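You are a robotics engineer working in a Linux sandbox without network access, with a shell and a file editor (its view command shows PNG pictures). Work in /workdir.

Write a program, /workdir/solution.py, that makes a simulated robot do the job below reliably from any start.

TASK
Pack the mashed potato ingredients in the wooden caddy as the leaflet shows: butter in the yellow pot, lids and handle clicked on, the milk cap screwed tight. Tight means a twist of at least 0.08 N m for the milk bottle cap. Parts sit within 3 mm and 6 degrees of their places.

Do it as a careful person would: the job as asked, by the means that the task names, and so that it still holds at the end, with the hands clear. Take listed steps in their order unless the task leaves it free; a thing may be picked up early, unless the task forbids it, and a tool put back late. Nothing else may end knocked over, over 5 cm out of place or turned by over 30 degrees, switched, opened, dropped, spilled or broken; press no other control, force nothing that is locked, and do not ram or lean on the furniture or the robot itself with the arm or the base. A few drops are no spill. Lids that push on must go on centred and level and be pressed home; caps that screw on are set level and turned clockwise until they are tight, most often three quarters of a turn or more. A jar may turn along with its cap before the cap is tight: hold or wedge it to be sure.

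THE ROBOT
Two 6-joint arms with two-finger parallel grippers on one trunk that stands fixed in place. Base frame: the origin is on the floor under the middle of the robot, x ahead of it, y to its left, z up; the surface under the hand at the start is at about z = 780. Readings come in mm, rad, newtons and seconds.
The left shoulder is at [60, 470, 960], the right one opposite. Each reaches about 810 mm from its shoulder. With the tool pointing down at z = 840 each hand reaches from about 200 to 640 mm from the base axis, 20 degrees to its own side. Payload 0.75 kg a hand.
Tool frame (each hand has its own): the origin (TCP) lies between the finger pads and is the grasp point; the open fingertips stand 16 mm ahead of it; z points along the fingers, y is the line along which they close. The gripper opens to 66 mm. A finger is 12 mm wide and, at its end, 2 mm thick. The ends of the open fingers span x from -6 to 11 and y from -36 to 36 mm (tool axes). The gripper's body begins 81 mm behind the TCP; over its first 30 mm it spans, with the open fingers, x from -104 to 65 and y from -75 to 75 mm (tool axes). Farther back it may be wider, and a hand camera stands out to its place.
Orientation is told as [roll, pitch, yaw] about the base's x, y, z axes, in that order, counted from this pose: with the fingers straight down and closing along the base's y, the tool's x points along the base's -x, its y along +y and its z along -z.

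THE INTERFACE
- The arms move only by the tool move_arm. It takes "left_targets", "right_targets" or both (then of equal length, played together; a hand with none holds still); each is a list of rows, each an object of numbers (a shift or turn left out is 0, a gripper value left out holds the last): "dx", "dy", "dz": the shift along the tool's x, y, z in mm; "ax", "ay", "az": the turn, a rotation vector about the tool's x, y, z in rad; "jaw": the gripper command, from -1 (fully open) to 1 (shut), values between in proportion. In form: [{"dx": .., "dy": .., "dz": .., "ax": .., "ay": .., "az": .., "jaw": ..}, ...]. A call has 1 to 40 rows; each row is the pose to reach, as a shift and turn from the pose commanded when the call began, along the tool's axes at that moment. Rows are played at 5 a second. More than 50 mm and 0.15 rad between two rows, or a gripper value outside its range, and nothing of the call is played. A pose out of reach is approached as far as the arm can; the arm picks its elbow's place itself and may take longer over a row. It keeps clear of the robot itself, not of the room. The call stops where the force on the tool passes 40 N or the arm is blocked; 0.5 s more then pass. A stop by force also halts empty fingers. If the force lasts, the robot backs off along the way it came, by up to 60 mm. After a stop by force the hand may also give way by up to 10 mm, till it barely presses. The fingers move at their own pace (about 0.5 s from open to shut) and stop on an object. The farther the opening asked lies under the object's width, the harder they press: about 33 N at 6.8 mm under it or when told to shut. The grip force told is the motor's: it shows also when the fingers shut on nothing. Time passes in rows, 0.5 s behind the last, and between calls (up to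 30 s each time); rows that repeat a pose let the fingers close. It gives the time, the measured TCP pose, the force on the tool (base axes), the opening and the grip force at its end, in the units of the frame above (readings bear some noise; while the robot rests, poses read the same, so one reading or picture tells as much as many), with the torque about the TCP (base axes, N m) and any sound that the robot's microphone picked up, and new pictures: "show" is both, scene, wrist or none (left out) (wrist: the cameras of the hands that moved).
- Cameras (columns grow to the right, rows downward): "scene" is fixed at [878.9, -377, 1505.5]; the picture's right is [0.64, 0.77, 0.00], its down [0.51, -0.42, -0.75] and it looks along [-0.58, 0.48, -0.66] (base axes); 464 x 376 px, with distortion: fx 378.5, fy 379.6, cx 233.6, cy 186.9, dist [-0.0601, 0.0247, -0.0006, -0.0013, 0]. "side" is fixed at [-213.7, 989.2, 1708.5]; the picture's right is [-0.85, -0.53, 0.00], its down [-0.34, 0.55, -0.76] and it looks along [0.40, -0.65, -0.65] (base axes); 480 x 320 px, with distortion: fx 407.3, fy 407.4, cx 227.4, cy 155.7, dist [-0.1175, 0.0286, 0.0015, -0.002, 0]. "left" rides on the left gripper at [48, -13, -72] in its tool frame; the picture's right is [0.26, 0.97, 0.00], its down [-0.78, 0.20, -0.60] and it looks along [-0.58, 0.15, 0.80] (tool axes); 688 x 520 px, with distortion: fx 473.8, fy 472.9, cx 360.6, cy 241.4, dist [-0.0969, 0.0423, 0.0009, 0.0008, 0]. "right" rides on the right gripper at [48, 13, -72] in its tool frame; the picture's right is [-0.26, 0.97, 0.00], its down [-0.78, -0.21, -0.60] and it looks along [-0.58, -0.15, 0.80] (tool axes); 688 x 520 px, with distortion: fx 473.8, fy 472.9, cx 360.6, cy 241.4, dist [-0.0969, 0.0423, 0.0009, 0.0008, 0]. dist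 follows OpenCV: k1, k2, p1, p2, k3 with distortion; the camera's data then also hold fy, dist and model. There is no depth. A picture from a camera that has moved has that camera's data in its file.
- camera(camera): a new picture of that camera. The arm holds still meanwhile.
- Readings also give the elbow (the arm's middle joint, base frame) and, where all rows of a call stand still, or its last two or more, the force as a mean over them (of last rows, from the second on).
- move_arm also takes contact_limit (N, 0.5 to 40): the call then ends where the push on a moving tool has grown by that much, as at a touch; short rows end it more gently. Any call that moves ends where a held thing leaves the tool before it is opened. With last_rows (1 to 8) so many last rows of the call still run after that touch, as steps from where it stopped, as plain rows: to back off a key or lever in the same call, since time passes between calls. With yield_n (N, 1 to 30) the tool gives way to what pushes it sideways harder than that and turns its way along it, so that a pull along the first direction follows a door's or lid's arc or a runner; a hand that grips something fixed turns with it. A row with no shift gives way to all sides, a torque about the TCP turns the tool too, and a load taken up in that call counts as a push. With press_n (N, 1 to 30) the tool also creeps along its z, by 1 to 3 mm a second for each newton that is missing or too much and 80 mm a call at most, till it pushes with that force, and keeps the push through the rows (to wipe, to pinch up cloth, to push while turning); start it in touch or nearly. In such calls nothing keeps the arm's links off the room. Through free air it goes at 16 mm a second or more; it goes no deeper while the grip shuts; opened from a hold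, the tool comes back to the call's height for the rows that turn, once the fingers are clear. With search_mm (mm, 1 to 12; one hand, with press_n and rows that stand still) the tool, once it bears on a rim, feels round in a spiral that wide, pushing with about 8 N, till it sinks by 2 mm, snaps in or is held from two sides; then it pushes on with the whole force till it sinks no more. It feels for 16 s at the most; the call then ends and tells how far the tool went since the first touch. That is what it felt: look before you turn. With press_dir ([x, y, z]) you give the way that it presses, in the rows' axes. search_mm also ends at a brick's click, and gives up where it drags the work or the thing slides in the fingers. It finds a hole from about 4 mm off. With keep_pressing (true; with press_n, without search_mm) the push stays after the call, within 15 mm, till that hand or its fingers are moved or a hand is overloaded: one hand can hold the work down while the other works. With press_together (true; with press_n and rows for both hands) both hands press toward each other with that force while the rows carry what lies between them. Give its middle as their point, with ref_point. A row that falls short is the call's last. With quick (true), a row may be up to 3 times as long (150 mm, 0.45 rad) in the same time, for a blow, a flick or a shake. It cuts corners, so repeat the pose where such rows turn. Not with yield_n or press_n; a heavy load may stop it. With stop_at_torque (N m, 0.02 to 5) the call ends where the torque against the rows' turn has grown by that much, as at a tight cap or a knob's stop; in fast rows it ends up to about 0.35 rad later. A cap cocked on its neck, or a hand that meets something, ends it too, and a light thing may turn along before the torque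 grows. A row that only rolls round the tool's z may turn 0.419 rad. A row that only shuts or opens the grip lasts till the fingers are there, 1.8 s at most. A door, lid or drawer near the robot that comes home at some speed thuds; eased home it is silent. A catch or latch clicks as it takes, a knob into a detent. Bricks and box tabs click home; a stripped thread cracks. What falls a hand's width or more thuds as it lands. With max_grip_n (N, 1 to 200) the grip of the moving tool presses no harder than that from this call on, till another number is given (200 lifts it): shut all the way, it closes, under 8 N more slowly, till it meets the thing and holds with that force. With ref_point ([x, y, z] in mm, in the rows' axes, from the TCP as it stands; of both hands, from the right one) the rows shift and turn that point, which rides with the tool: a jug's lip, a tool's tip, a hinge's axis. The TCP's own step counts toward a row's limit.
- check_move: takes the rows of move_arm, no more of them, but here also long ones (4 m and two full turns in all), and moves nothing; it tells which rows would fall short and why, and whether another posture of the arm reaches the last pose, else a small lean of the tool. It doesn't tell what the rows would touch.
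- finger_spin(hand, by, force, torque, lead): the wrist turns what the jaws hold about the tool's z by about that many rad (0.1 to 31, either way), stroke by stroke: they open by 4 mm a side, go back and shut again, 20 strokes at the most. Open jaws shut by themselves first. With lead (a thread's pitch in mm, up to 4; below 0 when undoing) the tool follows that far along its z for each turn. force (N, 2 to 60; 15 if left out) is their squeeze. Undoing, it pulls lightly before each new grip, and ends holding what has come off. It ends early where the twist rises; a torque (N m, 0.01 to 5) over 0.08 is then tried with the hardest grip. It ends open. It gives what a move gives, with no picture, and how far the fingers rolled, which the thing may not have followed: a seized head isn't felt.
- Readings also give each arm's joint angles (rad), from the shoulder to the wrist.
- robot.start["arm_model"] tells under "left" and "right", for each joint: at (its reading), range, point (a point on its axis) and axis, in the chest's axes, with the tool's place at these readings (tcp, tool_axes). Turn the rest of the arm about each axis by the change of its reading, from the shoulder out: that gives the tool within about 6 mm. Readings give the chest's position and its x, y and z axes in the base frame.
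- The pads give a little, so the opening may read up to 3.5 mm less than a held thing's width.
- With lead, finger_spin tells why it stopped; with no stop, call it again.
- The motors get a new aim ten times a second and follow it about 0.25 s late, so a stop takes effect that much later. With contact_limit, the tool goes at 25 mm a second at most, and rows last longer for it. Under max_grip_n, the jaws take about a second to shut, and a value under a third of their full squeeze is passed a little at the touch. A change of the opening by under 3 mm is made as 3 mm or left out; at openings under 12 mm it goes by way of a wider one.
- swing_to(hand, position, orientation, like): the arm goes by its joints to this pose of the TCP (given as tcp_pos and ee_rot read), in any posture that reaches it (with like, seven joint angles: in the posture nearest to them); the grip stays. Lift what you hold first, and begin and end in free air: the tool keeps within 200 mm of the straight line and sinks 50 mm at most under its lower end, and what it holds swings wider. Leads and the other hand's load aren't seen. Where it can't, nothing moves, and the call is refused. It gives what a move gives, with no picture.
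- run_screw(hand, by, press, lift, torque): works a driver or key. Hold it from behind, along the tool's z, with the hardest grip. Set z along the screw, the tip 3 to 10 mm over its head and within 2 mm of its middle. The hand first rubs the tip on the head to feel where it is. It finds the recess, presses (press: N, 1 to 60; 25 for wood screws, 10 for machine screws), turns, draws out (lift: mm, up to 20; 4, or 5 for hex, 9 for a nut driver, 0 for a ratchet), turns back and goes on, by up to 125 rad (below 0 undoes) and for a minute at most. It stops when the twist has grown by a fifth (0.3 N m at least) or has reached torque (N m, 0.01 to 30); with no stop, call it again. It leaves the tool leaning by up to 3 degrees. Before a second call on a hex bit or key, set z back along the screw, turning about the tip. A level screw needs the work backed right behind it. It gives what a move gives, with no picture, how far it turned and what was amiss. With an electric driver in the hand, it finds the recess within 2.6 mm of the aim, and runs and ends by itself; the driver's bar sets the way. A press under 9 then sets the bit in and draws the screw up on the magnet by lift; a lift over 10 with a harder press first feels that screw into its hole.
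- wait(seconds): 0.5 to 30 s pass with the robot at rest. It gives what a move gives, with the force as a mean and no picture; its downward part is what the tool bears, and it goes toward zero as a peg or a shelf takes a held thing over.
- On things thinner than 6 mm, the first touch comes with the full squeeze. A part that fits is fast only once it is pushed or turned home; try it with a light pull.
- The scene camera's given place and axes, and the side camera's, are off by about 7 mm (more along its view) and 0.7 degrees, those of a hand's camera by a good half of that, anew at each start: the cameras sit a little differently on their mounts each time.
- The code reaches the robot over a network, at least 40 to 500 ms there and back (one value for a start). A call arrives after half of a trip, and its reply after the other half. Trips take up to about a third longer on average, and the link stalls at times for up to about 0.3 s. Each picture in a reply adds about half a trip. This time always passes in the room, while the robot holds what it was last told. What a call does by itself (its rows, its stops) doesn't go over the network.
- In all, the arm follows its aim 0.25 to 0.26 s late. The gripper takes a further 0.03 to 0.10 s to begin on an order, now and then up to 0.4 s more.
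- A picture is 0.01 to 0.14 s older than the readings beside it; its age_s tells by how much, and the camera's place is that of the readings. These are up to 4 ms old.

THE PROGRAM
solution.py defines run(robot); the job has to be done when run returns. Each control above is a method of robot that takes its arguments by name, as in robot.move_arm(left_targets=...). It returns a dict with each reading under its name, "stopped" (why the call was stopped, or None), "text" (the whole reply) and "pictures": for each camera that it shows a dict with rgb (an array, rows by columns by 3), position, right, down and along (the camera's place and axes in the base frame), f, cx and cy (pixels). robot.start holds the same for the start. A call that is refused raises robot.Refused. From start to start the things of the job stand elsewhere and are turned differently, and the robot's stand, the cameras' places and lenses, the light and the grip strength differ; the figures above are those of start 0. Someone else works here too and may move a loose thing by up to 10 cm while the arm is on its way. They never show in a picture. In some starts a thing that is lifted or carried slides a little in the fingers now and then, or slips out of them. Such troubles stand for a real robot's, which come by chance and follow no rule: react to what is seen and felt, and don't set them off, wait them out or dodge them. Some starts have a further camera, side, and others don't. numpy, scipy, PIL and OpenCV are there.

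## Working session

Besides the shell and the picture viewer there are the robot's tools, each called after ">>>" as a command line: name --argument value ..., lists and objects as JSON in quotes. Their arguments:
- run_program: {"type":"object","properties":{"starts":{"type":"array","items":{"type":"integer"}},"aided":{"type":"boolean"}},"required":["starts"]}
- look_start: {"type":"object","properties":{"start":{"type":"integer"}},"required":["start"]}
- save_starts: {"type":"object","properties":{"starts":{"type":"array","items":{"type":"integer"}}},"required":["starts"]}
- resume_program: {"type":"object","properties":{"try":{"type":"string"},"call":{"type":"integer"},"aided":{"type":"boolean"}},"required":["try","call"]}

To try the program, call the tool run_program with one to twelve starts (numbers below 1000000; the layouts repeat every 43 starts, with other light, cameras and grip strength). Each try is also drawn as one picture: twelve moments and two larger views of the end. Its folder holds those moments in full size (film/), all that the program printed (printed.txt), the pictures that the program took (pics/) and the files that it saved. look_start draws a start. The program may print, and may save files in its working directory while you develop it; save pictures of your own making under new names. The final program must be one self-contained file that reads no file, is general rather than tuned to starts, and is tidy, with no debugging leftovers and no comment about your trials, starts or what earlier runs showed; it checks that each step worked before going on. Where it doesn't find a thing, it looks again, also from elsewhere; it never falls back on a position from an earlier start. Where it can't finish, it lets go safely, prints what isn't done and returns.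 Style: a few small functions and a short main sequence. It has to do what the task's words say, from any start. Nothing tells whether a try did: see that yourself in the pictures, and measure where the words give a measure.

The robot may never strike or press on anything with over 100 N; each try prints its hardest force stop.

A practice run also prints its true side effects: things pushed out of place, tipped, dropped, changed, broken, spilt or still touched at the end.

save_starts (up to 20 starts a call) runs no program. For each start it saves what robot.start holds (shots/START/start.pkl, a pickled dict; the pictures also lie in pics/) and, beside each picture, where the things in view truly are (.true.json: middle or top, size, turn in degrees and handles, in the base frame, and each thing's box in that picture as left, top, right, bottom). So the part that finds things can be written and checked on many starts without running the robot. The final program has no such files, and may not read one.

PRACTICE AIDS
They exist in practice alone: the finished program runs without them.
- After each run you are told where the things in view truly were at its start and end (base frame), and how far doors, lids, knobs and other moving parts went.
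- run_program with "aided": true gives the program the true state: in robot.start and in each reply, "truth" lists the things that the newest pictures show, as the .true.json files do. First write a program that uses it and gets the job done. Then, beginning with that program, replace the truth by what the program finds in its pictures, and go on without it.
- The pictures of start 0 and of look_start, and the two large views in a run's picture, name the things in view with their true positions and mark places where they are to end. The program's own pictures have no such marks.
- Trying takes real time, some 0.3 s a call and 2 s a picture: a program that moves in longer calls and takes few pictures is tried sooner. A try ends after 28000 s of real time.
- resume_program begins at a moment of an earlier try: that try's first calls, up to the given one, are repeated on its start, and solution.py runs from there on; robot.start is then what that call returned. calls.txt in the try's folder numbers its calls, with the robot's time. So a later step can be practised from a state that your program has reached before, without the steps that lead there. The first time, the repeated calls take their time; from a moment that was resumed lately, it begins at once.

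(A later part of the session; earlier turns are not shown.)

```bash
cd /workdir; cat src/e_find.py src/f_move.py src/g_survey.py
```

```text
# ---------------------------------------------------------------- finding the caddy

def climb(scores, start, doubt, rounds=7, tries=150, seed=0):
    """The pose near start that scores best, by sampling ever more narrowly from a Gaussian."""
    random, root = np.random.default_rng(seed), np.linalg.cholesky(doubt)
    middle, width = np.zeros(6), np.full(6, 1.3)
    for _ in range(rounds):
        draws = middle + width * random.normal(size=(tries, 6))
        costs = 0.002 * (draws ** 2).sum(1) - scores(start @ np.array([from_twist(root @ z) for z in draws]))
        elite = draws[np.argsort(costs)[:tries // 8]]
        middle, width = elite.mean(0), 0.7 * elite.std(0) + 0.3 * width
    return start @ from_twist(root @ middle)


def caddy_scores(view, poses):
    """How well each pose of the caddy puts red-brown inside its outline and pale wood around it."""
    clear = view.clear()
    red = (np.clip(view.tints[..., 0], 0.2, 0.6) - 0.4) * 5 * clear
    pale = np.clip(-6 * view.tints[..., 1], 0, 1) * np.maximum(-red, 0) - np.maximum(red, 0)
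    inner = np.vstack(frame((-76, 76), (-113, 113), WALL_TOP, 10) + frame((-45, 45), (-80, 80), WALL_TOP, 16))[:, :3]
    outer = np.vstack(frame((-86, 86), (-123, 123), 0, 10) + frame((-84, 84), (-121, 121), WALL_TOP, 10))[:, :3]
    body, scores = block((-81, 81), (-118, 118), (-1, WALL_TOP + 1)), []
    for T in inverse(view.pose) @ poses:
        around = outer[~body.hides(inverse(T)[:3, 3], outer)]
        scores.append(view.sample(red, apply(T, inner)).mean() + view.sample(pale, apply(T, around)).mean())
    return np.array(scores) / 2


def fit_mount(arm, views):
    """Finds how the camera sits on the hand from the fingers in its pictures."""
    for view in views:
        view.pose = arm.mount
    shape, doubt = finger_shape(views[0].gap), in_outer_frame(arm.mount, spread(3, 3, 5, 0.004, 0.004, 0.004))
    starts = [pose(arm.mount[:3, :3] @ by) for by in corners((-5, 0, 5), (-5, 0, 5), (-9, 0, 9))]
    fits = [Fit(shape, np.eye(4), doubt, views, (), (30, 4, 2, 1, 1), T, hidden=False, tries=300) for T in starts]
    best = max(fits, key=lambda fit: fit.quality)
    arm.mount = inverse(best.pose) @ arm.mount
    for view in views:
        view.mount, view.pose = arm.mount, arm.tool @ arm.mount
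    print('mount', arm.hand, '%.2f' % best.quality, fmt(arm.mount[:3, 3]))  # dev
    return best.quality > 0.6


def locate(arm, view, bodies, tries=1):
    """Corrects the view's pose by the edges of the caddy and board, and lets the arm learn from it."""
    doubt = arm.camera_doubt()
    fits = [Fit(SCENE, np.eye(4), doubt, [view], bodies, (3, 2, 1))]
    if np.trace(in_outer_frame(inverse(pose(view.pose[:3, 3] + 300 * view.pose[:3, 2])), doubt)[:3, :3]) > 12:
        for seed in range(tries):
            start = climb(partial(caddy_scores, view), np.eye(4), doubt, seed=seed)
            fits.append(Fit(SCENE, np.eye(4), doubt, [view], bodies, (10, 8, 6, 4, 3, 2, 1, 1), start))
    fit = max(fits, key=lambda fit: fit.quality)
    view.quality = fit.quality, fit.count, [round(f.quality, 2) for f in fits]  # dev
    if fit.quality < 0.56 or fit.count < 40:
        return False
    view.pose = inverse(fit.pose) @ view.pose
    arm.learn(view.pose, fit.knowledge)
    return True


def search_caddy(view, reach=1.0, lids=()):
    """The caddy's rough pose in the frame of the view's pose, sought over that share of the table, also by its lids."""
    def scores(poses):
        own, total = inverse(view.pose) @ poses, caddy_scores(view, poses)
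        for lid, point in product(lids, circle(20, 12, 3)[:, :3]):
            place = apply(lid.seat.place @ lid.place, point)
            total = total + view.sample(view.likeness(lid.colour), own[:, :3, :3] @ place + own[:, :3, 3]) / 12
        return total

    spots = product(np.arange(-208 * reach, 209 * reach, 16), np.arange(-256 * reach, 257 * reach, 16), (-0.2, 0, 0.2))
    poses = np.array([pose([x, y, 0], turn(yaw * Z)) for x, y, yaw in spots])
    return climb(scores, poses[scores(poses).argmax()], spread(8, 8, 3, 1e-4, 1e-4, 0.1), 4, 80)


def camera_pose(arm, target, distance, heading, dip):
    """The tool's pose at which the camera looks at target from that far, along a heading and so far below level."""
    along = turn(heading * Z) @ turn(dip * Y) @ X
    right = turn(heading * Z) @ Y
    camera = pose(target - distance * along, np.array([right, np.cross(along, right), along]).T)
    return camera @ pose(axes=turn(-0.13 * X)) @ inverse(arm.mount)


# ---------------------------------------------------------------- finding the parts

def marks(part):
    """Samples of a round part that faces the camera with its x: rows of point, normal and tangent, by colour."""
    found = {"edge": []}
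    for r0, z0, r1, z1, colour in part.paint:
        angles = np.arange(0, 6, np.pi / 3) if z0 == z1 else np.linspace(-0.9, 0.9, 4)
        for (r, z), angle in product(((r0, z0), (r1, z1)), angles):
            out = turn(angle * Z) @ X
            found.setdefault(colour, []).append([r * out + z * Z, unit((z1 - z0) * out + (r0 - r1) * Z), 0 * Z])
    for (r, z), angle in product(part.rims, np.arange(0, 6, np.pi / 6)):
        out, end = turn(angle * Z) @ X, float(z > part.height - 1) - float(z < 3)
        found["edge"].append([r * out + z * Z, out + end * Z, np.cross(Z, out)])
    radius, top = part.profile[1]
    for z, side in product(np.arange(6, top, 10), (1, -1)):
        found["edge"].append([[0, side * radius, z], X, Z])
    return {colour: np.array(rows, float) for colour, rows in found.items()}


def part_scores(part, views, poses):
    """How well the colours and edges in the views bear out each pose of a round part, from 0 to 1."""
    samples = marks(part)
    sums = {colour: np.zeros((2, len(poses))) for colour in samples}
    for view in views:
        own = (inverse(view.pose) @ poses).astype(np.float32)
        chosen = view.frames(own[:, :3, 3] + own[:, :3, 2] * part.height / 2)
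        feet, axes = own[chosen, :3, 3], own[chosen, :3, 2]
        across = unit(np.cross(feet, axes))
        R = np.stack([np.cross(across, axes), across, axes], axis=1)
        for colour, rows in samples.items():
            points, normals, tangents = (rows[:, k].astype(np.float32) @ R for k in range(3))
            points += feet[:, None]
            facing = (unit(points) * normals).sum(-1) < (0.25 * (colour == "edge") - 0.1)
            values, seen = view.evidence(colour, points, tangents)
            sums[colour][:, chosen] += (values * seen * facing).sum(1), (seen * facing).sum(1)
    means = [total / (count + 0.3 * len(samples[colour])) for colour, (total, count) in sums.items()]
    return np.sqrt(means[0] * np.prod(means[1:], axis=0) ** (1 / len(means[1:])))


def ground(points):
    """The height of what lies under the points."""
    x, y = points[..., 0], points[..., 1]
    on_board = (x > BOARD_X[0]) & (x < BOARD_X[1]) & (np.abs(y) < BOARD_Y[1])
    return np.where((np.abs(x) < 72) & (np.abs(y) < 109), FLOOR, np.where(on_board, 0, TABLE))


def rests(part, ys, lying):
    """Poses in which a round part can rest between two values of y: upright, astride the board's edge, or lying."""
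    radius, found = part.profile[0][0], []

    def add(axes, feet):
        poses = np.tile(pose(axes=axes), (len(feet), 1, 1))
        poses[:, :3, 3] = feet
        found.append(poses[(feet[:, 1] > min(ys)) & (feet[:, 1] < max(ys))])

    step = 7 if lying else 4
    spots = np.dstack(np.meshgrid(np.arange(-170, 200, step), np.arange(min(ys), max(ys), step), 0)).reshape(-1, 3)
    spots = spots + np.outer(ground(spots), Z)
    if lying:
        for heading in np.arange(0, 6.2, np.pi / 9):
            axes = turn(heading * Z) @ turn(np.pi / 2 * Y)
            add(axes, spots + radius * Z - axes[:, 2] * part.height / 2)
        return np.vstack(found)
    add(np.eye(3), spots)
    if part.closes and part.seat.packed:
        add(np.eye(3), part.home[:3, 3] + corners(range(-15, 16, 3), range(-15, 16, 3), (0, 4)))
    for edge, over in product(frame(BOARD_X, BOARD_Y, 0, 4), np.arange(-0.1 * radius, radius, 3)):
        along = edge[0, 3:]
        axes = turn(np.arcsin(min(-TABLE / (radius + over), 0.7)) * along)
        add(axes, edge[:, :3] + over * axes @ np.cross(along, Z))
    return np.vstack(found)


def refit(part, guess, views, bodies, sideways):
    """The best fit of a part's edges near a guess."""
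    widths = (6, 4, 2, 1) if sideways > 2 else (3, 2, 1)
    spins = np.arange(0, 1.5, 0.26) if isinstance(part, Cube) else [0]
    fits = [Fit(part.shape, guess @ pose(axes=turn(spin * Z)), part.rest_doubt(guess, sideways), views, bodies, widths)
            for spin in spins]
    return max(fits, key=lambda fit: fit.quality)


def best_rest(part, views, bodies, ys, lying):
    """The score and pose of the best place for a part in the views."""
    poses = rests(part, ys, lying)
    scores = np.concatenate([part_scores(part, views, poses[k:k + 8000]) for k in range(0, len(poses), 8000)])
    middles, found = poses[:, :3, 3] + poses[:, :3, 2] * part.height / 2, []
    for _ in range(20):
        k = scores.argmax()
        if clearance(apply(poses[k], part.dots[part.dots[:, 2] > 1]), bodies) > -4:
            T = climb(partial(part_scores, part, views), poses[k], part.rest_doubt(poses[k], 2), 3, 64)
            fit = refit(part, T, views, bodies, 2)
            misses = sum(np.linalg.norm(place - fit.pose[:3, 3]) < 12 for place in part.missed)
            found.append((np.sqrt(part_scores(part, views, fit.pose[None])[0] * fit.quality) - 0.06 * misses, fit.pose))
        scores[(np.linalg.norm(middles - middles[k], axis=1) < 15) & (poses[:, :3, 2] @ poses[k, :3, 2] > 0.97)] = 0
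        if len(found) == 4:
            break
    return max(found, key=first, default=(0, None))


# ---------------------------------------------------------------- moving about

class Bench:
    """The two arms and the parts, as far as they are known."""

    def __init__(self, robot):
        self.robot, (self.caddy, *self.parts) = robot, kit()
        self.arms = [Arm(robot, "left"), Arm(robot, "right")]
        self.arms[0].other, self.arms[1].other = self.arms[::-1]

    def things(self, *ignored):
        """The parts that lie about, as (shape, pose) pairs."""
        held = [arm.held for arm in self.arms]
        return [part.body for part in [self.caddy, *self.parts] if part.pose is not None and part not in (*ignored, *held)]

    def obstacles(self, *ignored):
        return [(BOARD, np.eye(4)), (ROOM, np.eye(4))] + self.things(*ignored)


def cheapest(options, surcharge):
    """Of sorted (cost, option) pairs, the one that costs least with its surcharge."""
    best = np.inf, None
    for cost, option in options:
        if cost >= best[0]:
            break
        best = min(best, (cost + surcharge(option), option), key=first)
    return best


def choices(options, surcharge, apart):
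    """The cheapest of (cost, posture) pairs one after another, each that far (rad) from those before it."""
    options = sorted(options, key=first)
    while (q := cheapest(options, surcharge)[1]) is not None:
        yield q
        options = [option for option in options if np.abs(option[1] - q).max() > apart]


def raised(arm, q, height):
    """A posture above q with the tool at that height, drawn in towards the shoulder as far as reach demands."""
    T = arm.true(q)
    inward = unit((arm.base[:3, 3] - T[:3, 3]) * [1, 1, 0])
    for pull in (0, 15, 35, 60, 100, 150):
        above = arm.angles(shifted(T, max(height - T[2, 3], 0) * Z + pull * inward))
        if arm.room(above) >= min(arm.room(q) - 0.01, 0.05):
            return above
    return q


def tilt_of(arm, q):
    """How far (rad) the held part is from upright in that posture."""
    return angle_between((arm.true(q) @ arm.grasp)[:3, 2], Z) if arm.held else 0


def upright(arm, q, most):
    """The posture near q, with the wrist where it is, in which the held part leans by no more than that."""
    if tilt_of(arm, q) <= most:
        return q
    wrist, axis = arm.forearm(q)[:3, 3], unit(np.cross((arm.true(q) @ arm.grasp)[:3, 2], Z))
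    return arm.angles(pose(wrist, turn(axis * (tilt_of(arm, q) - most))) @ pose(-wrist) @ arm.true(q))


def route(bench, arm, goal):
    """Postures that lead up, across and down to the goal at the least height that keeps well clear, or None."""
    bodies, ends = bench.obstacles() + arm.other.bodies, (arm.joints, goal)
    gaps = lambda dots: np.array([clearance(dots, [body], 25) for body in bodies])
    least = np.minimum(np.minimum(*(gaps(arm.dots(q)) for q in ends)) - 2, 8)
    level = partial(upright, arm, most=max(tilt_of(arm, q) for q in ends) + 0.04)

    def leg(a, b, margin):
        way = list(map(level, arm.arc(a, b))) if np.abs(a - b).max() > 1e-3 else []
        halfway = [(p + q) / 2 for p, q in zip([a] + way, way)] if np.min(margin) < 15 else []
        order = way[len(way) // 2:] + way[:len(way) // 2] + halfway
        return way if all((gaps(arm.dots(q)) > margin).all() for q in order) else None

    def exits(end):
        for change in np.random.default_rng(0).normal(0, 0.2, (120, 6)):
            q = raised(arm, level(end + change), 120)
            if arm.room(q) > 0 and gaps(arm.dots(q)).min() > 20 and leg(end, q, least) is not None:
                yield q

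    lifts = [[raised(arm, q, height) for q in ends] for height in (-100, 80, 105, 130, 160, 200, 260, 330)]
    odd_ways = ((least, detour, pair) for pair in zip(*map(exits, ends)) for detour in (0, 1))
    for margin, detour, (out, back) in chain(product((20, 10, least), (0, 1), lifts), odd_ways):
        stops = [out, *[arm.home] * detour, back]
        legs = [(a, b, margin) for a, b in zip(stops, stops[1:])] + [(arm.joints, out, least), (back, goal, least)]
        ways = list(takewhile(lambda way: way is not None, (leg(*leg_ends) for leg_ends in legs)))
        if len(ways) == len(legs):
            return (ways[-2] + sum(ways[:-2], []) + ways[-1])[:-1] + [goal]
    return None


def travel(bench, arm, goal):
    way = route(bench, arm, goal) if np.abs(goal - arm.joints).max() > 0.01 else []
    if way is None:
        raise Trouble(f"the {arm.hand} hand finds no free way")
    arm.follow(way)


def park(bench, arm):
    if np.abs(arm.home - arm.joints).max() > 0.1:
        travel(bench, arm, arm.home)


def aim(bench, arm, target, distance, heading, dip=1.1, sights=np.zeros((0, 3)), covers=()):
    """Brings the camera near a wanted view of the target, where it sees the sights; headings count to the other side."""
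    bodies, view = bench.obstacles() + arm.other.bodies, copy(arm.view)

    def surcharge(q):
        if arm.room(q) < 0.02 or clearance(arm.dots(q), bodies) < 15:
            return np.inf
        view.pose = arm.true(q) @ arm.mount
        hidden = (~view.sees(sights, [*covers, *arm.other.bodies])).sum() / max(len(sights), 1)
        return 5 * hidden + (45 - clearance(arm.dots(q), arm.other.bodies, 45)) / 20

    changes = product(np.arange(-1.6, 1.7, 0.2), np.arange(-0.5, 0.31, 0.1), (0.9, 1, 1.15, 1.3, 1.5))
    options = [(abs(swing) + 1.5 * abs(nod) + 3 * abs(scale - 1),
                arm.angles(camera_pose(arm, np.array(target), distance * scale, swing - arm.side * heading, dip + nod)))
               for swing, nod, scale in changes]
    for q in islice(choices(options, surcharge, 0.3), 4):
        with suppress(Trouble):
            return travel(bench, arm, q)
    raise Trouble(f"the {arm.hand} hand cannot look at {np.round(target)}")


def caddy_guesses(bench, view):
    """Ever wider sets of poses at which to look for the caddy."""
    here = levelled(bench.caddy.pose, 0)
    yield [here]
    yield [shifted(here, by) for by in corners((-10, 0, 10), (-10, 0, 10), [0])]
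    if np.linalg.norm((view.pose - here)[:3, 3]) > 250:
        lids = [part for part in bench.parts if part.packed and part.kind == "lid"]
        yield [levelled(search_caddy(view, reach, lids), 0) for reach in (0.15, 0.3, 0.5)]


def track(bench, view, covers=()):
    """Follows the caddy, which slides when it is touched, and with it all that is packed; tells whether it is seen."""
    dividers = [part for part in bench.parts if part.packed and part.kind == "divider"]
    shape = sum((part.shape.moved(part.place) for part in dividers), CADDY)
    doubt, bodies = spread(3, 3, 1.5, 0.005, 0.005, 0.02), [*bench.things(bench.caddy, *dividers), *covers]
    for guesses in caddy_guesses(bench, view):
        fit = max((Search(shape, T, doubt, [view], bodies) for T in guesses), key=lambda fit: fit.quality)
        note(view, 'track', bench.caddy, fit)  # dev
        if fit.quality > 0.55 and fit.count > 40:
            move_caddy(bench, fit.pose)
            return True
    return False


def move_caddy(bench, T):
    change, bench.caddy.pose = T @ inverse(bench.caddy.pose), T
    for part in bench.parts:
        if part.packed:
            part.pose = change @ part.pose


def look(arm):
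    """A new picture, with what the hands hide in it."""
    view = arm.snap()
    view.covers = arm.other.bodies
    return view


def find_caddy(bench, arm):
    """Finds the camera's mount and the caddy, from one view after another until one fits."""
    views = [arm.view]
    for distance, heading in ((470, 0.9), (400, 0.6), (430, 1.1), (380, 0.2), (450, 0.7), (350, 0.9)):
        aim(bench, arm, (0, 0, 0), distance, heading)
        views.append(arm.snap())
        arm.base = inverse(search_caddy(views[-1])) @ arm.base
        if len(views) > 2 and fit_mount(arm, views) and locate(arm, views[-1], [], 3):
            return
    raise Trouble(f"the {arm.hand} camera does not find the caddy")


# ---------------------------------------------------------------- surveying the table

CLOSE_UPS = [((40, -40), 200, 0.9), ((20, 0), 200, 0.0), ((0, -20), 200, 1.7)]
SURVEY = [((0, 0), 340, 0.0), ((0, 20), 330, 1.5), ((0, 190), 370, 0.7), ((10, 320), 390, 1.5), ((-10, 440), 370, 1.3),
          ((-40, 420), 380, 0.0), ((-30, 230), 380, 0.0), ((60, 380), 370, 0.6)]
EASIEST_FIRST = ["lid", "pot", "cube", "bottle", "cap", "shaker", "top"]


def survey(bench, arm, stops):
    """Pictures of the arm's own side of the table; they calibrate the arm as long as nothing is packed."""
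    park(bench, arm.other)
    arm.set_jaws(OPEN)
    views = []
    for (x, y), distance, heading in stops:
        with suppress(Trouble):
            aim(bench, arm, (x, arm.side * y, 0), distance, heading, 1.15 if distance > 250 else 0.95)
        views.append(look(arm))
        if not any(part.packed for part in bench.parts):
            locate(arm, views[-1], bench.things(bench.caddy))
        views[-1].balance([bench.caddy.body])
    return views


def seek(bench, part, views, ys, enough):
    """Takes the likeliest place for a part between two values of y as its pose, if it scores enough."""
    ignored = [part, part.seat] if part.closes and part.seat.packed else [part]
    for view in views:
        view.mask = view.clear(bench.things(bench.caddy, *ignored))
    bodies = bench.things(*ignored) + [(BOARD, np.eye(4))]
    score, T = best_rest(part, views, bodies, ys, False)
    if score < 0.6 and part.height > 40:
        score, T = max((score, T), best_rest(part, views, bodies, ys, True), key=first)
    print('    seek', part.name, '%.2f' % score, T is not None and fmt([*T[:3, 3], np.degrees(np.arccos(T[2, 2]))]))  # dev
    part.pose = T if score > enough else None
    return score > enough


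def find_parts(bench, arm):
    """Surveys one side of the table for the parts that belong there."""
    views = survey(bench, arm, SURVEY)
    lost = [part for part in bench.parts if part.pose is None and part.side == arm.side]
    for part in sorted(lost, key=lambda part: (EASIEST_FIRST.index(part.kind), part.name)):
        seek(bench, part, views, (-20 * arm.side, 540 * arm.side), 0.4)


def find_again(bench, part):
    """Looks for a round part about the place where it was last known to be, then on both sides of the table."""
    for x, y, _ in part.missed[-1:]:
        arm = bench.arms[int(y < 0)]
        views = survey(bench, arm, [((x, abs(y)), 340, heading) for heading in (0, 0.75, 1.5)])
        if seek(bench, part, views, (y - 140, y + 140), 0.52):
            return
    for arm in bench.arms[::part.side]:
        if seek(bench, part, survey(bench, arm, SURVEY), (-120 * arm.side, 600 * arm.side), 0.42):
            return
    raise Trouble(f"the {part.name} is not to be seen")
```

```bash
cd /workdir; cat src/h_grip.py src/i_carry.py
```

```text
# ---------------------------------------------------------------- choosing a grip

Carry = namedtuple("Carry", "cost arm grip start end")


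def reaches(arm, twins, grip, rise, turning=False):
    """Pairs of a cost and one of a part's twin poses at which the arm can hold it by this grip, cheapest first."""
    found = []
    for twin in twins:
        tool = twin @ grip
        q = arm.angles(tool)
        others = [shifted(tool, rise * Z)] + [twin @ pose(axes=turn(spin * Z)) @ grip for spin in (0.5, -0.5) * turning]
        room = arm.room(q) > 0 and min(arm.room(q), *(arm.room(arm.angles(T)) for T in others))
        if room > 0:
            found.append((2 * (1 + tool[2, 2]) + 0.1 * q[3] ** 2 + 0.04 * q[5] ** 2 + 10 * max(0.35 - room, 0) ** 2, twin))
    return sorted(found, key=first)


def crowding(arm, part, T, grip, gap, bodies):
    """A cost for how near the hand comes to other things when it takes or leaves the part at T."""
    tool, fingers = T @ grip, finger_dots(round(min(gap, OPEN)))
    tools = [tool, tool @ pose(-20 * Z), tool @ pose(-45 * Z), shifted(tool, 20 * Z)]
    blades = np.vstack([apply(T, fingers) for T in tools])
    hand = np.vstack([apply(T, PALM_DOTS) for T in tools] + [apply(arm.forearm(arm.angles(tool)), FOREARM_DOTS)])
    if (blades[:, 2] - ground(blades)).min() < -0.5:
        return np.inf
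    free = min(clearance(blades[blades[:, 2] > ground(blades) + 7], bodies, 7),
               clearance(hand, bodies + [(part.shape, T)], 20) / 2 - 2)
    return 1.5 / free - 1.5 / 7 if free > 0.5 else np.inf


def stance(bench, arm, part, start, end):
    """The cheapest way for an arm to carry a part between two poses; to stand one up, it may take it nearer the foot."""
    bodies = bench.obstacles(part, part.seat if part.kind == "cube" else None)
    options, best = [], Carry(np.inf, arm, None, start, end)
    starts = [(strain, spins(start @ lean, part.spin_steps[0])) for strain, lean in part.leans]
    shares = (0, 0.3, 0.6) if start[2, 2] < 0.3 and not part.seated(end) else [0]
    grips = [(cost + 2 * share, pose(-share * part.hold * Z) @ grip) for cost, grip in part.grips() for share in shares]
    for (cost, grip), (strain, twins) in product(grips, starts):
        picks = reaches(arm, twins, grip, 25)
        drops = picks and reaches(arm, spins(end, part.spin_steps[1]), grip, part.depth + 15, part.kind == "cap")
        if drops:
            options.append((cost + strain + picks[0][0] + drops[0][0], cost + strain, grip, picks, drops))
    for _, cost, grip, picks, drops in takewhile(lambda option: option[0] < best.cost, sorted(options, key=first)):
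        pick = cheapest(picks, lambda T: crowding(arm, part, T, grip, part.width + 14, bodies))
        if cost + pick[0] + drops[0][0] < best.cost:
            drop = cheapest(drops, lambda T: crowding(arm, part, T, grip, part.width + part.opening, bodies))
            best = min(best, Carry(cost + pick[0] + drop[0], arm, grip, pick[1], drop[1]), key=first)
    return best


def best_stance(bench, part, start, end):
    return min((stance(bench, arm, part, start, end) for arm in bench.arms), key=first)


def stretch(bench, *poses):
    """How far beyond its easy reach the better placed arm has to go for all these poses."""
    return max(min(max(np.linalg.norm((T - arm.base)[:2, 3]) for T in poses) for arm in bench.arms) - 560, 0)


def stations(bench, part, start, end, lying=False):
    """Free places on the board where a part can be put down on its way between two poses, the handiest first."""
    axes = [turn(spin * Z) for spin in (np.arange(4) * np.pi / 4 if part.kind == "divider" else [0])]
    if lying:
        axes = [turn(heading * Z) @ turn(-np.pi / 2 * Y) for heading in (0.7, -0.7)]
    bodies, found = bench.obstacles(part), []
    for x, y, R in product(range(-102, 160, 20), range(-400, 401, 25), axes):
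        dots = apply(pose([x, y, 0], R), part.dots)
        if (ground(dots) == 0).all() and clearance(dots * [1, 1, 0] + 20 * Z, bodies, 19) > 13:
            found.append(pose([x, y, lying * part.width / 2], R))
    way = lambda A, B: np.hypot(stretch(bench, A, B), np.linalg.norm((A - B)[:2, 3]) / 6) ** 2
    return sorted(found, key=lambda T: way(start, T) + way(T, end))


def plan(bench, part):
    """The next carry: straight to the part's place if that is handy, else to a station; tells which of the two."""
    direct = best_stance(bench, part, part.pose, part.goal)
    if direct.cost < 2.5 or part.kind == "handle":
        return direct, True
    relays = [(direct.cost - 1, direct, True)]
    for k, station in enumerate(stations(bench, part, part.pose, part.goal)[:60]):
        carry = best_stance(bench, part, part.pose, station)
        if carry.cost < min(relays, key=first)[0]:
            relays.append((carry.cost + best_stance(bench, part, station, part.goal).cost, carry, False))
        if min(relays, key=first)[0] < 1.5 + k / 10:
            break
    if min(relays, key=first)[0] == np.inf and part.pose[2, 2] < 0.3:
        turns = [best_stance(bench, part, part.pose, T) for T in stations(bench, part, part.pose, part.goal, True)[:12]]
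        relays += [(carry.cost, carry, False) for carry in turns]
    return min(relays, key=first)[1:]


# ---------------------------------------------------------------- taking and leaving parts

def hovers(bench, arm, part, grip):
    """Postures over the part from which the open hand's camera sees it well."""
    bodies, lead = bench.obstacles(), part.height - part.hold + 28
    options = [(abs(x) / 40 + abs(y) / 30 + abs(z) / 20, arm.angles(part.pose @ grip @ pose([15 + x, y, z - lead])))
               for x, y, z in corners((0, -15, 15, -30), (0, -20, 20), (0, -20, 12))]
    return choices(options, lambda q: 0 if arm.room(q) > 0 and clearance(arm.dots(q), bodies) > 4 else np.inf, 0.06)


def spot(bench, part, view):
    """Measures the pose of a resting part in a view; tells whether it is there."""
    if part.packed:
        part.pose = part.home @ pose((inverse(part.home) @ part.pose)[:3, 3] * [1, 1, 0])
    doubt = part.rest_doubt(part.pose, 3)
    doubt[2, 2] = 0.1 if part.packed else doubt[2, 2] + 2.25

    def search(guess):
        fit = Search(part.shape, guess, doubt, [view], bench.obstacles(part))
        agreement = np.exp(-np.sum((fit.pose - part.pose)[:2, 3] ** 2) / 32)
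        expected = 0.15 * agreement - 0.1 * part.packed * (1 - agreement)
        return fit.quality * part.credit(view, fit.pose) + expected - 3 / max(fit.count - 10, 1), fit

    merit, fit = search(part.pose)
    if merit < 0.7:
        merit, fit = max([(merit, fit), *map(search, part.pose @ part.strays)], key=first)
    note(view, 'spot', part, fit)  # dev
    if merit > 0.51:
        part.pose = fit.pose
    return merit > 0.51


def clasp(arm, part, grip):
    """Closes the hand on a part whose pose has just been measured; tells whether it holds the part."""
    tool = part.pose @ grip
    before = tool @ pose(-(part.height - part.hold + 12) * Z)
    arm.reach(before, gap=part.width + 14)
    arm.trim(before, 1.5)
    arm.reach(tool, 4)
    arm.trim(tool, 1.2)
    arm.set_jaws(0, max_grip_n=part.squeeze)
    tell('grip', to_twist(inverse(tool) @ arm.tool), arm)  # dev
    if not fills(arm, part):
        withdraw(arm, part)
        part.missed.append(part.pose[:3, 3])
        return False
    grasp = inverse(arm.tool) @ part.pose
    centre = apply(grasp, apply(grip, PAD))
    square = np.cross(grasp[:3, :3] @ grip[:3, 1], Y) * (part.kind in ("divider", "cube"))
    arm.held, arm.grasp = part, pose(centre * [1, 0, 1], turn(square)) @ pose(-centre) @ grasp
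    return True


def fills(arm, part):
    """Whether the fingers stand as they do on this part."""
    return part.width - 2.5 - 0.12 * part.width < arm.gap < part.width + 2.5


def take(bench, part, carry):
    """Looks at a part from close by and grips it; gives the arm that holds it."""
    arm, lean = carry.arm, inverse(part.pose) @ carry.start
    park(bench, arm.other)
    arm.set_jaws(OPEN)
    for q in islice(hovers(bench, arm, part, lean @ carry.grip), 2) if carry.cost < np.inf else ():
        travel(bench, arm, q)
        view = look(arm)
        if (not part.packed or track(bench, view)) and spot(bench, part, view):
            part.pose, arm.heard = part.pose @ lean, ""
            if clasp(arm, part, carry.grip):
                return arm
            part.pose = part.pose @ inverse(lean)
    if isinstance(part, Round) and not part.packed:
        part.lose(part.pose)
    raise Trouble(f"the {part.name} is not where it was, or out of reach")


def withdraw(arm, part):
    arm.set_jaws(part.width + part.opening)
    arm.reach(arm.tool @ pose(-(part.height - part.hold + 20) * Z), 4)
    arm.set_jaws(OPEN)


def release(arm):
    part, arm.held = arm.held, None
    part.pose = arm.tool @ arm.grasp
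    withdraw(arm, part)


def lift_to(bench, arm, end):
    """Lifts the held part clear and carries it to above a pose."""
    part = arm.held
    arm.reach(shifted(arm.tool, (20 if isinstance(part, Round) else 32) * Z), 4)
    travel(bench, arm, arm.angles(shifted(end, (part.depth + 15) * Z) @ inverse(arm.grasp)))


def set_down(arm, end):
    bring(arm, end, 8, 2.5)
    bring(arm, end, 0, step=2)
    arm.bear([arm.joints], -2 * Z)
    part = arm.held
    release(arm)
    part.pose = end


def watch(bench, arm, views):
    """Measures in views of the hand at rest how the part sits in it, and where its seat is; tells whether it could."""
    part, guess, fits = arm.held, arm.tool @ arm.grasp, []
    for view in views:
        if not track(bench, view, [(part.shape, guess)]):
            return False
        view.pose = inverse(bench.caddy.pose) @ view.pose
    for view in views:
        view.pose = bench.caddy.pose @ view.pose
    slip = spread(1.5, 0.5 if view is arm.view else 1, 2, 0.015, 0.04, 0.012)
    doubt = in_outer_frame(inverse(arm.grasp) @ pose(PAD), slip)
    for scale, reach, swing in [(1, 6, 0), (2, 10, 0), (4, 14, 0)] + [(3, 8, swing) for swing in part.swings]:
        start = arm.tool @ pose(PAD, turn(swing * Y)) @ pose(-PAD) @ arm.grasp
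        fit = Search(part.shape, start, doubt * scale ** 2 + part.play, views, bench.things(), reach)
        for v in views: note(v, 'held' if v is view else None, part, fit, guess)  # dev
        fits += [(fit.quality - 0.01 * scale - 0.08 * abs(swing) ** 0.5, fit.pose)] * int(fit.found)
        if fit.found and fit.quality > 0.7:
            break
    if fits:
        arm.grasp = inverse(arm.tool) @ max(fits, key=first)[1]
    view.covers.append((part.shape, arm.tool @ arm.grasp))
    return bool(fits) and (part.seat is bench.caddy or spot(bench, part.seat, view))


def vantages(bench, arm):
    """Postures near the present one from which the hand's camera sees the caddy and the seat past the held part."""
    part, view, bodies = arm.held, copy(arm.view), bench.obstacles() + arm.other.bodies
    view.fingers = finger_shape(arm.gap)

    def surcharge(q):
        if arm.room(q) < 0 or clearance(arm.dots(q), bodies) < min(clearance(arm.dots(arm.joints), bodies), 8):
            return np.inf
        view.pose, covers = arm.true(q) @ arm.mount, [(part.shape, arm.true(q) @ arm.grasp)]
        counts = [len(view.shown(*thing.body, bench.things(thing) + covers)) for thing in (bench.caddy, part.seat)]
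        return 3 * np.maximum(1 - np.divide(counts, (100, 55)), 0).sum()

    shifts = corners(range(-75, 76, 25), range(-75, 76, 25), (0, 25, 60))
    return choices([(np.linalg.norm(by) / 100, arm.angles(shifted(arm.tool, by))) for by in shifts], surcharge, 0.08)


def sight(bench, arm):
    """Measures the held part and its place with the hand's own camera; gives the place, turned as the part is."""
    start = arm.joints
    for q in islice(vantages(bench, arm), 3):
        travel(bench, arm, q)
        if watch(bench, arm, [look(arm)]):
            if tilt_of(arm, q) > 0.3:
                raise Trouble(f"the {arm.held.name} has swung in the fingers")
            travel(bench, arm, start)
            return facing(arm, arm.held.goal)
    raise Trouble(f"the {arm.held.name} or its place is not to be seen")


def facing(arm, place):
    """That place, upright and turned as the held part is."""
    return pose(place[:3, 3], levelled(arm.tool @ arm.grasp, 0)[:3, :3])


def bring(arm, goal, height, tolerance=np.inf, step=4):
    """Brings the held part to that height above a goal."""
    tool = shifted(goal, height * Z) @ inverse(arm.grasp)
    arm.reach(tool, step)
    arm.trim(tool, tolerance, tries=5 * (tolerance < np.inf))
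    at('at %.0f' % height, arm, goal)  # dev


def rub(arm, place, start, end, wander):
    """Lowers the held part slowly while it wanders, so that it drops into the opening it meets."""
    tool = lambda numbers: place(*numbers) @ inverse(arm.grasp)
    arm.reach(tool(start), 3)
    arm.trim(tool(start), 1.5, 60, 2)
    arm.play([arm.angles(tool(numbers)) for numbers in start + SHARES * np.subtract(end, start) + wander])
```

```bash
cd /workdir; cat src/j_fit.py src/k_pack.py
```

```text
# ---------------------------------------------------------------- fitting parts

SHARES = np.linspace(0, 1, 36)[1:, None]
SWAY = (0.4 + 0.6 * SHARES) * np.sin(7 * np.pi * SHARES)
SPIRAL = SHARES * np.c_[np.cos(8 * np.pi * SHARES), np.sin(8 * np.pi * SHARES)]


def askew(part, along, first_across, first_height, second_across, second_height):
    """A long part's pose in its goal's frame, from a shift along it and the places of its two ends."""
    ends = np.array([[along, first_across, first_height], [along, second_across, second_height]])
    _, yaw, pitch = (ends[0] - ends[1]) / (2 * part.half)
    return pose(ends.mean(0), turn([0, -pitch, yaw]))


def divider_move(part, first_end, second_end):
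    """Start, end and wander of a divider's next rub, by its ends' heights: the crossing, each end in turn, then down."""
    now = (0, 0, first_end, 0, second_end)
    if not part.slots[0] and first_end + second_end > 68:
        return (0, 0, 41, 0, 41), (0, 0, 29, 0, 29), SWAY * (2, 5, 0, 5, 0)
    if first_end > 21:
        return np.minimum(now, (-2.5, 0, 27, 0, 32)), (2.5, 0, 17, 0, 28), SWAY * (0, 7, 0, 0, 0)
    if second_end > 21:
        return (2.5, 0, 18, 0, min(second_end + 2, 29)), (4, 0, 16, 0, 13), SWAY * (0, 2, 0, 8, 0)
    return now, (0, 0, -5, 0, -5), SWAY * (0, 2, 0, 2, 0)


def handle_move(part, first_end, second_end):
    """The same for the handle: one leg after the other, then down."""
    now = (0, 0, first_end, 0, second_end)
    if first_end > 19:
        return (-1, 0, 26, 0, 34), (-1, 0, 14, 0, 27), 4 * SPIRAL @ np.eye(2, 5)
    if second_end > 19:
        return now, (0, 0, 12, 0, 11), SWAY * (0, 0, 0, 8, 0)
    return now, (0, 0, 0, 0, 0), SWAY * (0, 1, 0, 1, 0)


def observe(bench, eye, part, headings):
    """Views of a long part above its place, taken by the free hand's camera along these headings."""
    sights = apply(part.goal, corners(np.linspace(-part.half, part.half, 6), [0], np.linspace(28, part.height + 25, 4)))
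    for heading in headings:
        aim(bench, eye, sights.mean(0) - 25 * Z, 230 + part.height, heading, 0.8, sights)
        yield look(eye)


def ends_of(arm, part):
    """The goal of a held long part and its ends' misses; the first end is the lower one, or the one nearer the arm."""
    tip = lambda T: apply(T, part.half * X)
    held = min(spins(arm.tool @ arm.grasp, np.pi), key=lambda T: 30 * tip(T)[2] + np.linalg.norm(tip(T) - arm.base[:3, 3]))
    arm.grasp = inverse(arm.tool) @ held
    goal = max(spins(part.goal, np.pi), key=lambda T: T[:3, 0] @ held[:3, 0])
    ends = corners((part.half, -part.half), [0], [16])
    return goal, apply(inverse(goal) @ held, ends) - ends


def put_back(bench, arm):
    """Draws the caddy back, by the part that sits in it, to where it stood at first."""
    drift = levelled(bench.caddy.pose, 0)
    if strides(np.eye(4), drift, 7, 0.05) > 1:
        arm.reach(inverse(drift) @ arm.tool, 2)
        move_caddy(bench, np.eye(4))
        watch(bench, arm, [look(arm.other)])


def slot_in(bench, arm, part, move, slack):
    """Works a long part into its place, while the other hand watches its ends; lifts it where it sticks."""
    upward, lowest, stuck, headings = arm.grasp[:3, 2], np.inf, 0, np.array([0.3, 1.3])
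    for attempt in range(24):
        headings = headings[::-1]
        if not watch(bench, arm, list(observe(bench, arm.other, part, headings))):
            headings = np.array([0.3, 1.3]) + 0.5 * np.cos(2 * attempt)
            continue
        goal, ends = ends_of(arm, part)
        heights, astray = ends[:, 2], ((np.abs(ends[:, :2]).max(1) > 6) & (ends[:, 2] < 18)).any()
        stuck, lowest = (stuck + 1) * (heights.sum() > lowest - 3), min(lowest, heights.sum())
        print('   ends', np.round(ends[0], 1), np.round(ends[1], 1))  # dev
        if heights.max() < slack + 1.5 * stuck and not astray:
            return
        if angle_between(upward, arm.grasp[:3, 2]) > 0.3:
            break
        if stuck > 2 or astray:
            arm.reach(shifted(arm.tool, (part.depth + 6 - heights.min()) * Z), 3)
            lowest = np.inf
        else:
            rub(arm, lambda *numbers: goal @ askew(part, *numbers), *move(part, *heights))
    raise Trouble(f"the {part.name} does not go in")


def fit_divider(bench, arm, part):
    slot_in(bench, arm, part, divider_move, 3)
    put_back(bench, arm)


def fingertip_pose(arm, point):
    """A pose near the tool's with both fingertips on a point at one height; the flank of a finger would get caught."""
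    def cost(T):
        return 10 * max(abs(T[2, 1]), 0.1) + strides(arm.tool, T, np.inf, 1) - 50 * min(arm.room(arm.angles(T)), 0)

    return min((pose(point, T[:3, :3]) @ pose(-TIP) for T in spins(arm.tool, np.pi / 24)), key=cost)


def push_home(bench, arm, part):
    """Presses the held part till it snaps: in the grip, then, harder than the grip can hold, with the fingertips."""
    with suppress(Trouble):
        arm.press([force for force in (8, 14, 19, 23, 27, 31) if force * np.sqrt(1 - arm.tool[2, 1] ** 2) < 20])
    if "snap" in arm.heard:
        return
    release(arm)
    if isinstance(part, Round) and track(bench, view := look(arm)):
        spot(bench, part, view)
    tips = fingertip_pose(arm, [*apply(part.pose, part.height * Z)[:2], part.goal[2, 3] + part.height + 2])
    above = shifted(tips, 18 * Z)
    travel(bench, arm, arm.angles(above))
    arm.trim(above, 1.5)
    arm.set_jaws(5)
    with suppress(Trouble):
        arm.reach(tips, 2)
        arm.press((20, 26, 31, 36, 42))
    arm.reach(shifted(tips, 25 * Z))
    arm.set_jaws(OPEN)
    if "snap" not in arm.heard:
        raise Trouble(f"the {part.name} does not snap home")


def fit_handle(bench, arm, part):
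    slot_in(bench, arm, part, handle_move, 7)
    park(bench, arm.other)
    push_home(bench, arm, part)


def fit_lid(bench, arm, part):
    goal = sight(bench, arm)
    bring(arm, goal, 11, 0.8)
    bring(arm, goal, 0, step=2.5)
    push_home(bench, arm, part)


def fit_pot(bench, arm, part):
    bring(arm, sight(bench, arm), part.depth + 8, 2.5)


def fit_butter(bench, arm, part):
    goal = sight(bench, arm)
    fingers = apply(inverse(arm.grasp), finger_shape(part.width + part.opening).dots(2))
    lowest = part.seat.height - part.place[2, 3] - fingers[np.hypot(*fingers[:, :2].T) > 18.5, 2].min()
    bring(arm, goal, part.depth + 8, 1)
    bring(arm, goal, min(lowest, 25), 1.5, 2.5)


def settle(bench, arm, rest):
    """Rubs the held part into its ring or over its neck, till it rests at that height above its goal."""
    for radius in (1.5, 3, 2, 4, 3):
        goal = shifted(sight(bench, arm), rest * Z)
        bring(arm, goal, 14, 1)
        rub(arm, lambda *by: shifted(goal, by), (0, 0, 11), (0, 0, 3), radius * SPIRAL @ np.eye(2, 3))
        bring(arm, goal, -1)
        if (arm.tool @ arm.grasp - goal)[2, 3] < 5:
            return goal
        bring(arm, goal, 22)
    raise Trouble(f"the {arm.held.name} does not settle")


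def fit_shaker(bench, arm, part):
    fit_pot(bench, arm, part)
    bring(arm, facing(arm, part.goal), 17)
    settle(bench, arm, 0)


def sweep(bench, arm, place):
    """The postures before and after a place, clockwise, through which the hand can turn what it holds there."""
    bodies = bench.obstacles(arm.held.seat) + arm.other.bodies
    free = lambda q: arm.room(q) > -0.03 and clearance(arm.dots(q), bodies) > 5
    posture = lambda spin: arm.angles(place @ pose(axes=turn(spin * Z)) @ inverse(arm.grasp))
    back, on = (list(takewhile(free, map(posture, side * np.arange(0.05, 1.3, 0.1)))) for side in (1, -1))
    return back[::-1], on


def fit_cap(bench, arm, part):
    """Turns the cap on in strokes, with the bottle pressed down and wedged in a corner, till the twist is high thrice."""
    if not part.seated(arm.tool @ arm.grasp):
        goal = settle(bench, arm, 3)
        arm.bear([arm.joints] + sweep(bench, arm, goal)[1], -6 * Z)
    corner = facing(arm, part.seat.goal @ shifted(part.place, (-10, 10, 1)))
    bring(arm, corner, 1)
    stroke, turns, tight = sum(sweep(bench, arm, corner), []), 0, 0
    while tight < 3 or turns < 1.8:
        if turns > 4.5 or len(stroke) < 5:
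            raise Trouble("the cap does not get tight")
        arm.set_jaws(part.width + 10)
        arm.play([q for q in stroke[::-1] if q[5] < arm.joints[5]] + stroke[:1])
        arm.trim(arm.true(stroke[0]), 1.5)
        arm.set_jaws(0)
        if not fills(arm, part):
            raise Trouble("the cap has come off")
        twist = arm.bear(stroke, (-2.5, 2.5, -13 if turns < 2.2 else -18))
        turns, tight = turns + 0.1 * len(stroke) / (2 * np.pi), tight + (twist > 0.125)
        print('    stroke', len(stroke), 'turns %.2f twist %.2f' % (turns, twist), arm.gap, arm.heard)  # dev


FITS = {"divider": fit_divider, "pot": fit_pot, "cube": fit_butter, "lid": fit_lid, "bottle": fit_pot, "cap": fit_cap,
        "shaker": fit_shaker, "top": fit_lid, "handle": fit_handle}


# ---------------------------------------------------------------- packing

TOLERANCES = {"pot": 4, "lid": 2, "bottle": 4, "cap": 2}


def leave(arm, part):
    """Lets go of a part; a loose one is first stood, with what it is fastened to, in the middle of its cell."""
    if part.kind in TOLERANCES:
        bring(arm, facing(arm, part.home), 1.5, 0.8)
    release(arm)


def deliver(bench, part):
    """Carries a part to its place, or to a station on the way."""
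    if part.pose is None:
        find_again(bench, part)
    carry, direct = plan(bench, part)
    print(part.name, carry.arm.hand, direct, 'cost %.2f' % carry.cost, carry.grip is not None and 'tilt %.0f' % np.degrees(np.arccos(-carry.grip[2, 2])), 't%.0f' % carry.arm.reply['time'], 'call', bench.robot.n + bench.robot.n0)  # dev
    arm = take(bench, part, carry)
    if not (direct and part.kind == "cap" and part.seated(part.pose)):
        lift_to(bench, arm, carry.end)
    if not direct:
        return set_down(arm, carry.end)
    FITS[part.kind](bench, arm, part)
    part.packed = True
    if arm.held:
        leave(arm, part)
    part.pose = levelled(part.pose, part.goal[2, 3]) if isinstance(part, Round) else part.goal


def close_views(bench, part):
    """Views of a packed part: from a hand that is near it already, then from several sides."""
    top = apply(part.pose, circle(part.width / 2, part.height, 8)[:, :3])
    for arm in bench.arms:
        if np.linalg.norm((arm.tool - part.pose)[:3, 3]) < 100:
            yield look(arm)
    for side, heading in product((part.side, -part.side), (0.8, 0)):
        arm = bench.arms[side < 0]
        with suppress(Trouble):
            park(bench, arm.other)
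            aim(bench, arm, top.mean(0), 210, heading, 1.2, top, bench.things(part, part.seat))
        yield look(arm)


def buttered(view, pot):
    """Whether butter shows in the pot's mouth."""
    points = apply(pot.pose, corners(range(-10, 11, 4), range(-10, 11, 4), [41]))
    points = points[view.sees(points, [(POT_WALL, pot.pose)])]
    return view.sample(view.likeness("shaded butter"), apply(inverse(view.pose), points)).sum() > 2 + 0.2 * len(points)


def offset(bench, part):
    """How far a packed part is seen to stand from its place; the butter only has to be in its pot."""
    for view in filter(partial(track, bench), close_views(bench, part)):
        if part.kind == "cube":
            print('    buttered', buttered(view, part.seat)); truth(bench, part); truth(bench, part.seat)  # dev
            if spot(bench, part.seat, view) and buttered(view, part.seat):
                return 0
        elif spot(bench, part, view):
            if part.seat is not bench.caddy:
                part.seat.pose = part.pose @ inverse(part.place)
            print('    off', part.name, fmt((part.pose - part.home)[:3, 3])); truth(bench, part)  # dev
            return np.linalg.norm((part.pose - part.home)[:2, 3])
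    part.lose(part.pose)
    raise Trouble(f"the {part.name} is not seen in its place")


def let_go(bench, arm):
    """Frees a hand after a mishap: what it still holds is left at its place, or else stood on the board."""
    part, grip, here = arm.held, inverse(arm.grasp), arm.tool @ arm.grasp
    if not fills(arm, part):
        arm.held = None
        if part.kind == "cube" and np.linalg.norm((here - part.goal)[:2, 3]) < 30:
            part.pose, part.packed = part.goal, True
        elif isinstance(part, Round):
            part.lose(here)
        return
    if part.seated(here):
        return release(arm)
    ends = [part.pose] if part.kind == "handle" else stations(bench, part, here, here)
    bodies = bench.obstacles()
    for end in (T for station in ends for T in spins(station, part.spin_steps[1])):
        if reaches(arm, [end], grip, part.depth + 15) and crowding(arm, part, end, grip, part.width + 14, bodies) < 1:
            lift_to(bench, arm, end)
            return set_down(arm, end)
    raise Trouble(f"there is no place to put the {part.name} down")


def free_hands(bench):
    for arm in bench.arms:
        if arm.held:
            let_go(bench, arm)


def recover(bench, arm):
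    """Frees the hands after a mishap and sees where the caddy stands."""
    with suppress(Trouble):
        free_hands(bench)
        track(bench, *survey(bench, arm, [(bench.caddy.pose[:2, 3] * [1, arm.side], 340, 0.7)]))


def pack(bench, part, allowance=0.0):
    """Works on a part till it is seen to sit in its place, and clears up after each mishap."""
    for attempt in range(12):
        tolerance = TOLERANCES.get(part.kind, 8) + allowance + 0.1 * attempt
        try:
            free_hands(bench)
            if not part.packed:
                deliver(bench, part)
            elif not isinstance(part, Round) or offset(bench, part) < tolerance:
                return
            else:
                leave(take(bench, part, best_stance(bench, part, part.pose, part.pose)), part)
        except Trouble as trouble:
            print("Trying again:", trouble)
            recover(bench, bench.arms[part.side < 0])
    raise Trouble(f"the {part.name} does not come to sit in its place")


def get_ready(bench):
    for arm in bench.arms:
        arm.follow(arm.arc(arm.joints, arm.home))
    for arm in bench.arms:
        find_caddy(bench, arm)
        find_parts(bench, arm)
        park(bench, arm)
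    for arm in bench.arms[::-1]:
        survey(bench, arm, CLOSE_UPS)


def finish(bench):
    with suppress(Trouble):
        free_hands(bench)
    for arm in bench.arms:
        with suppress(Trouble):
            park(bench, arm)


def run(robot):
    bench = Bench(robot)
    *contents, handle = bench.parts
    closures = [part for part in contents if part.closes]
    try:
        get_ready(bench)
        for part in contents + closures + [handle]:
            pack(bench, part)
        for part in closures:
            pack(bench, part, 0.5)
        print("The caddy is packed.")
    except Trouble as trouble:
        print(f"Given up: {trouble}. Still to pack: {[part.name for part in bench.parts if not part.packed]}")
    finish(bench)
```

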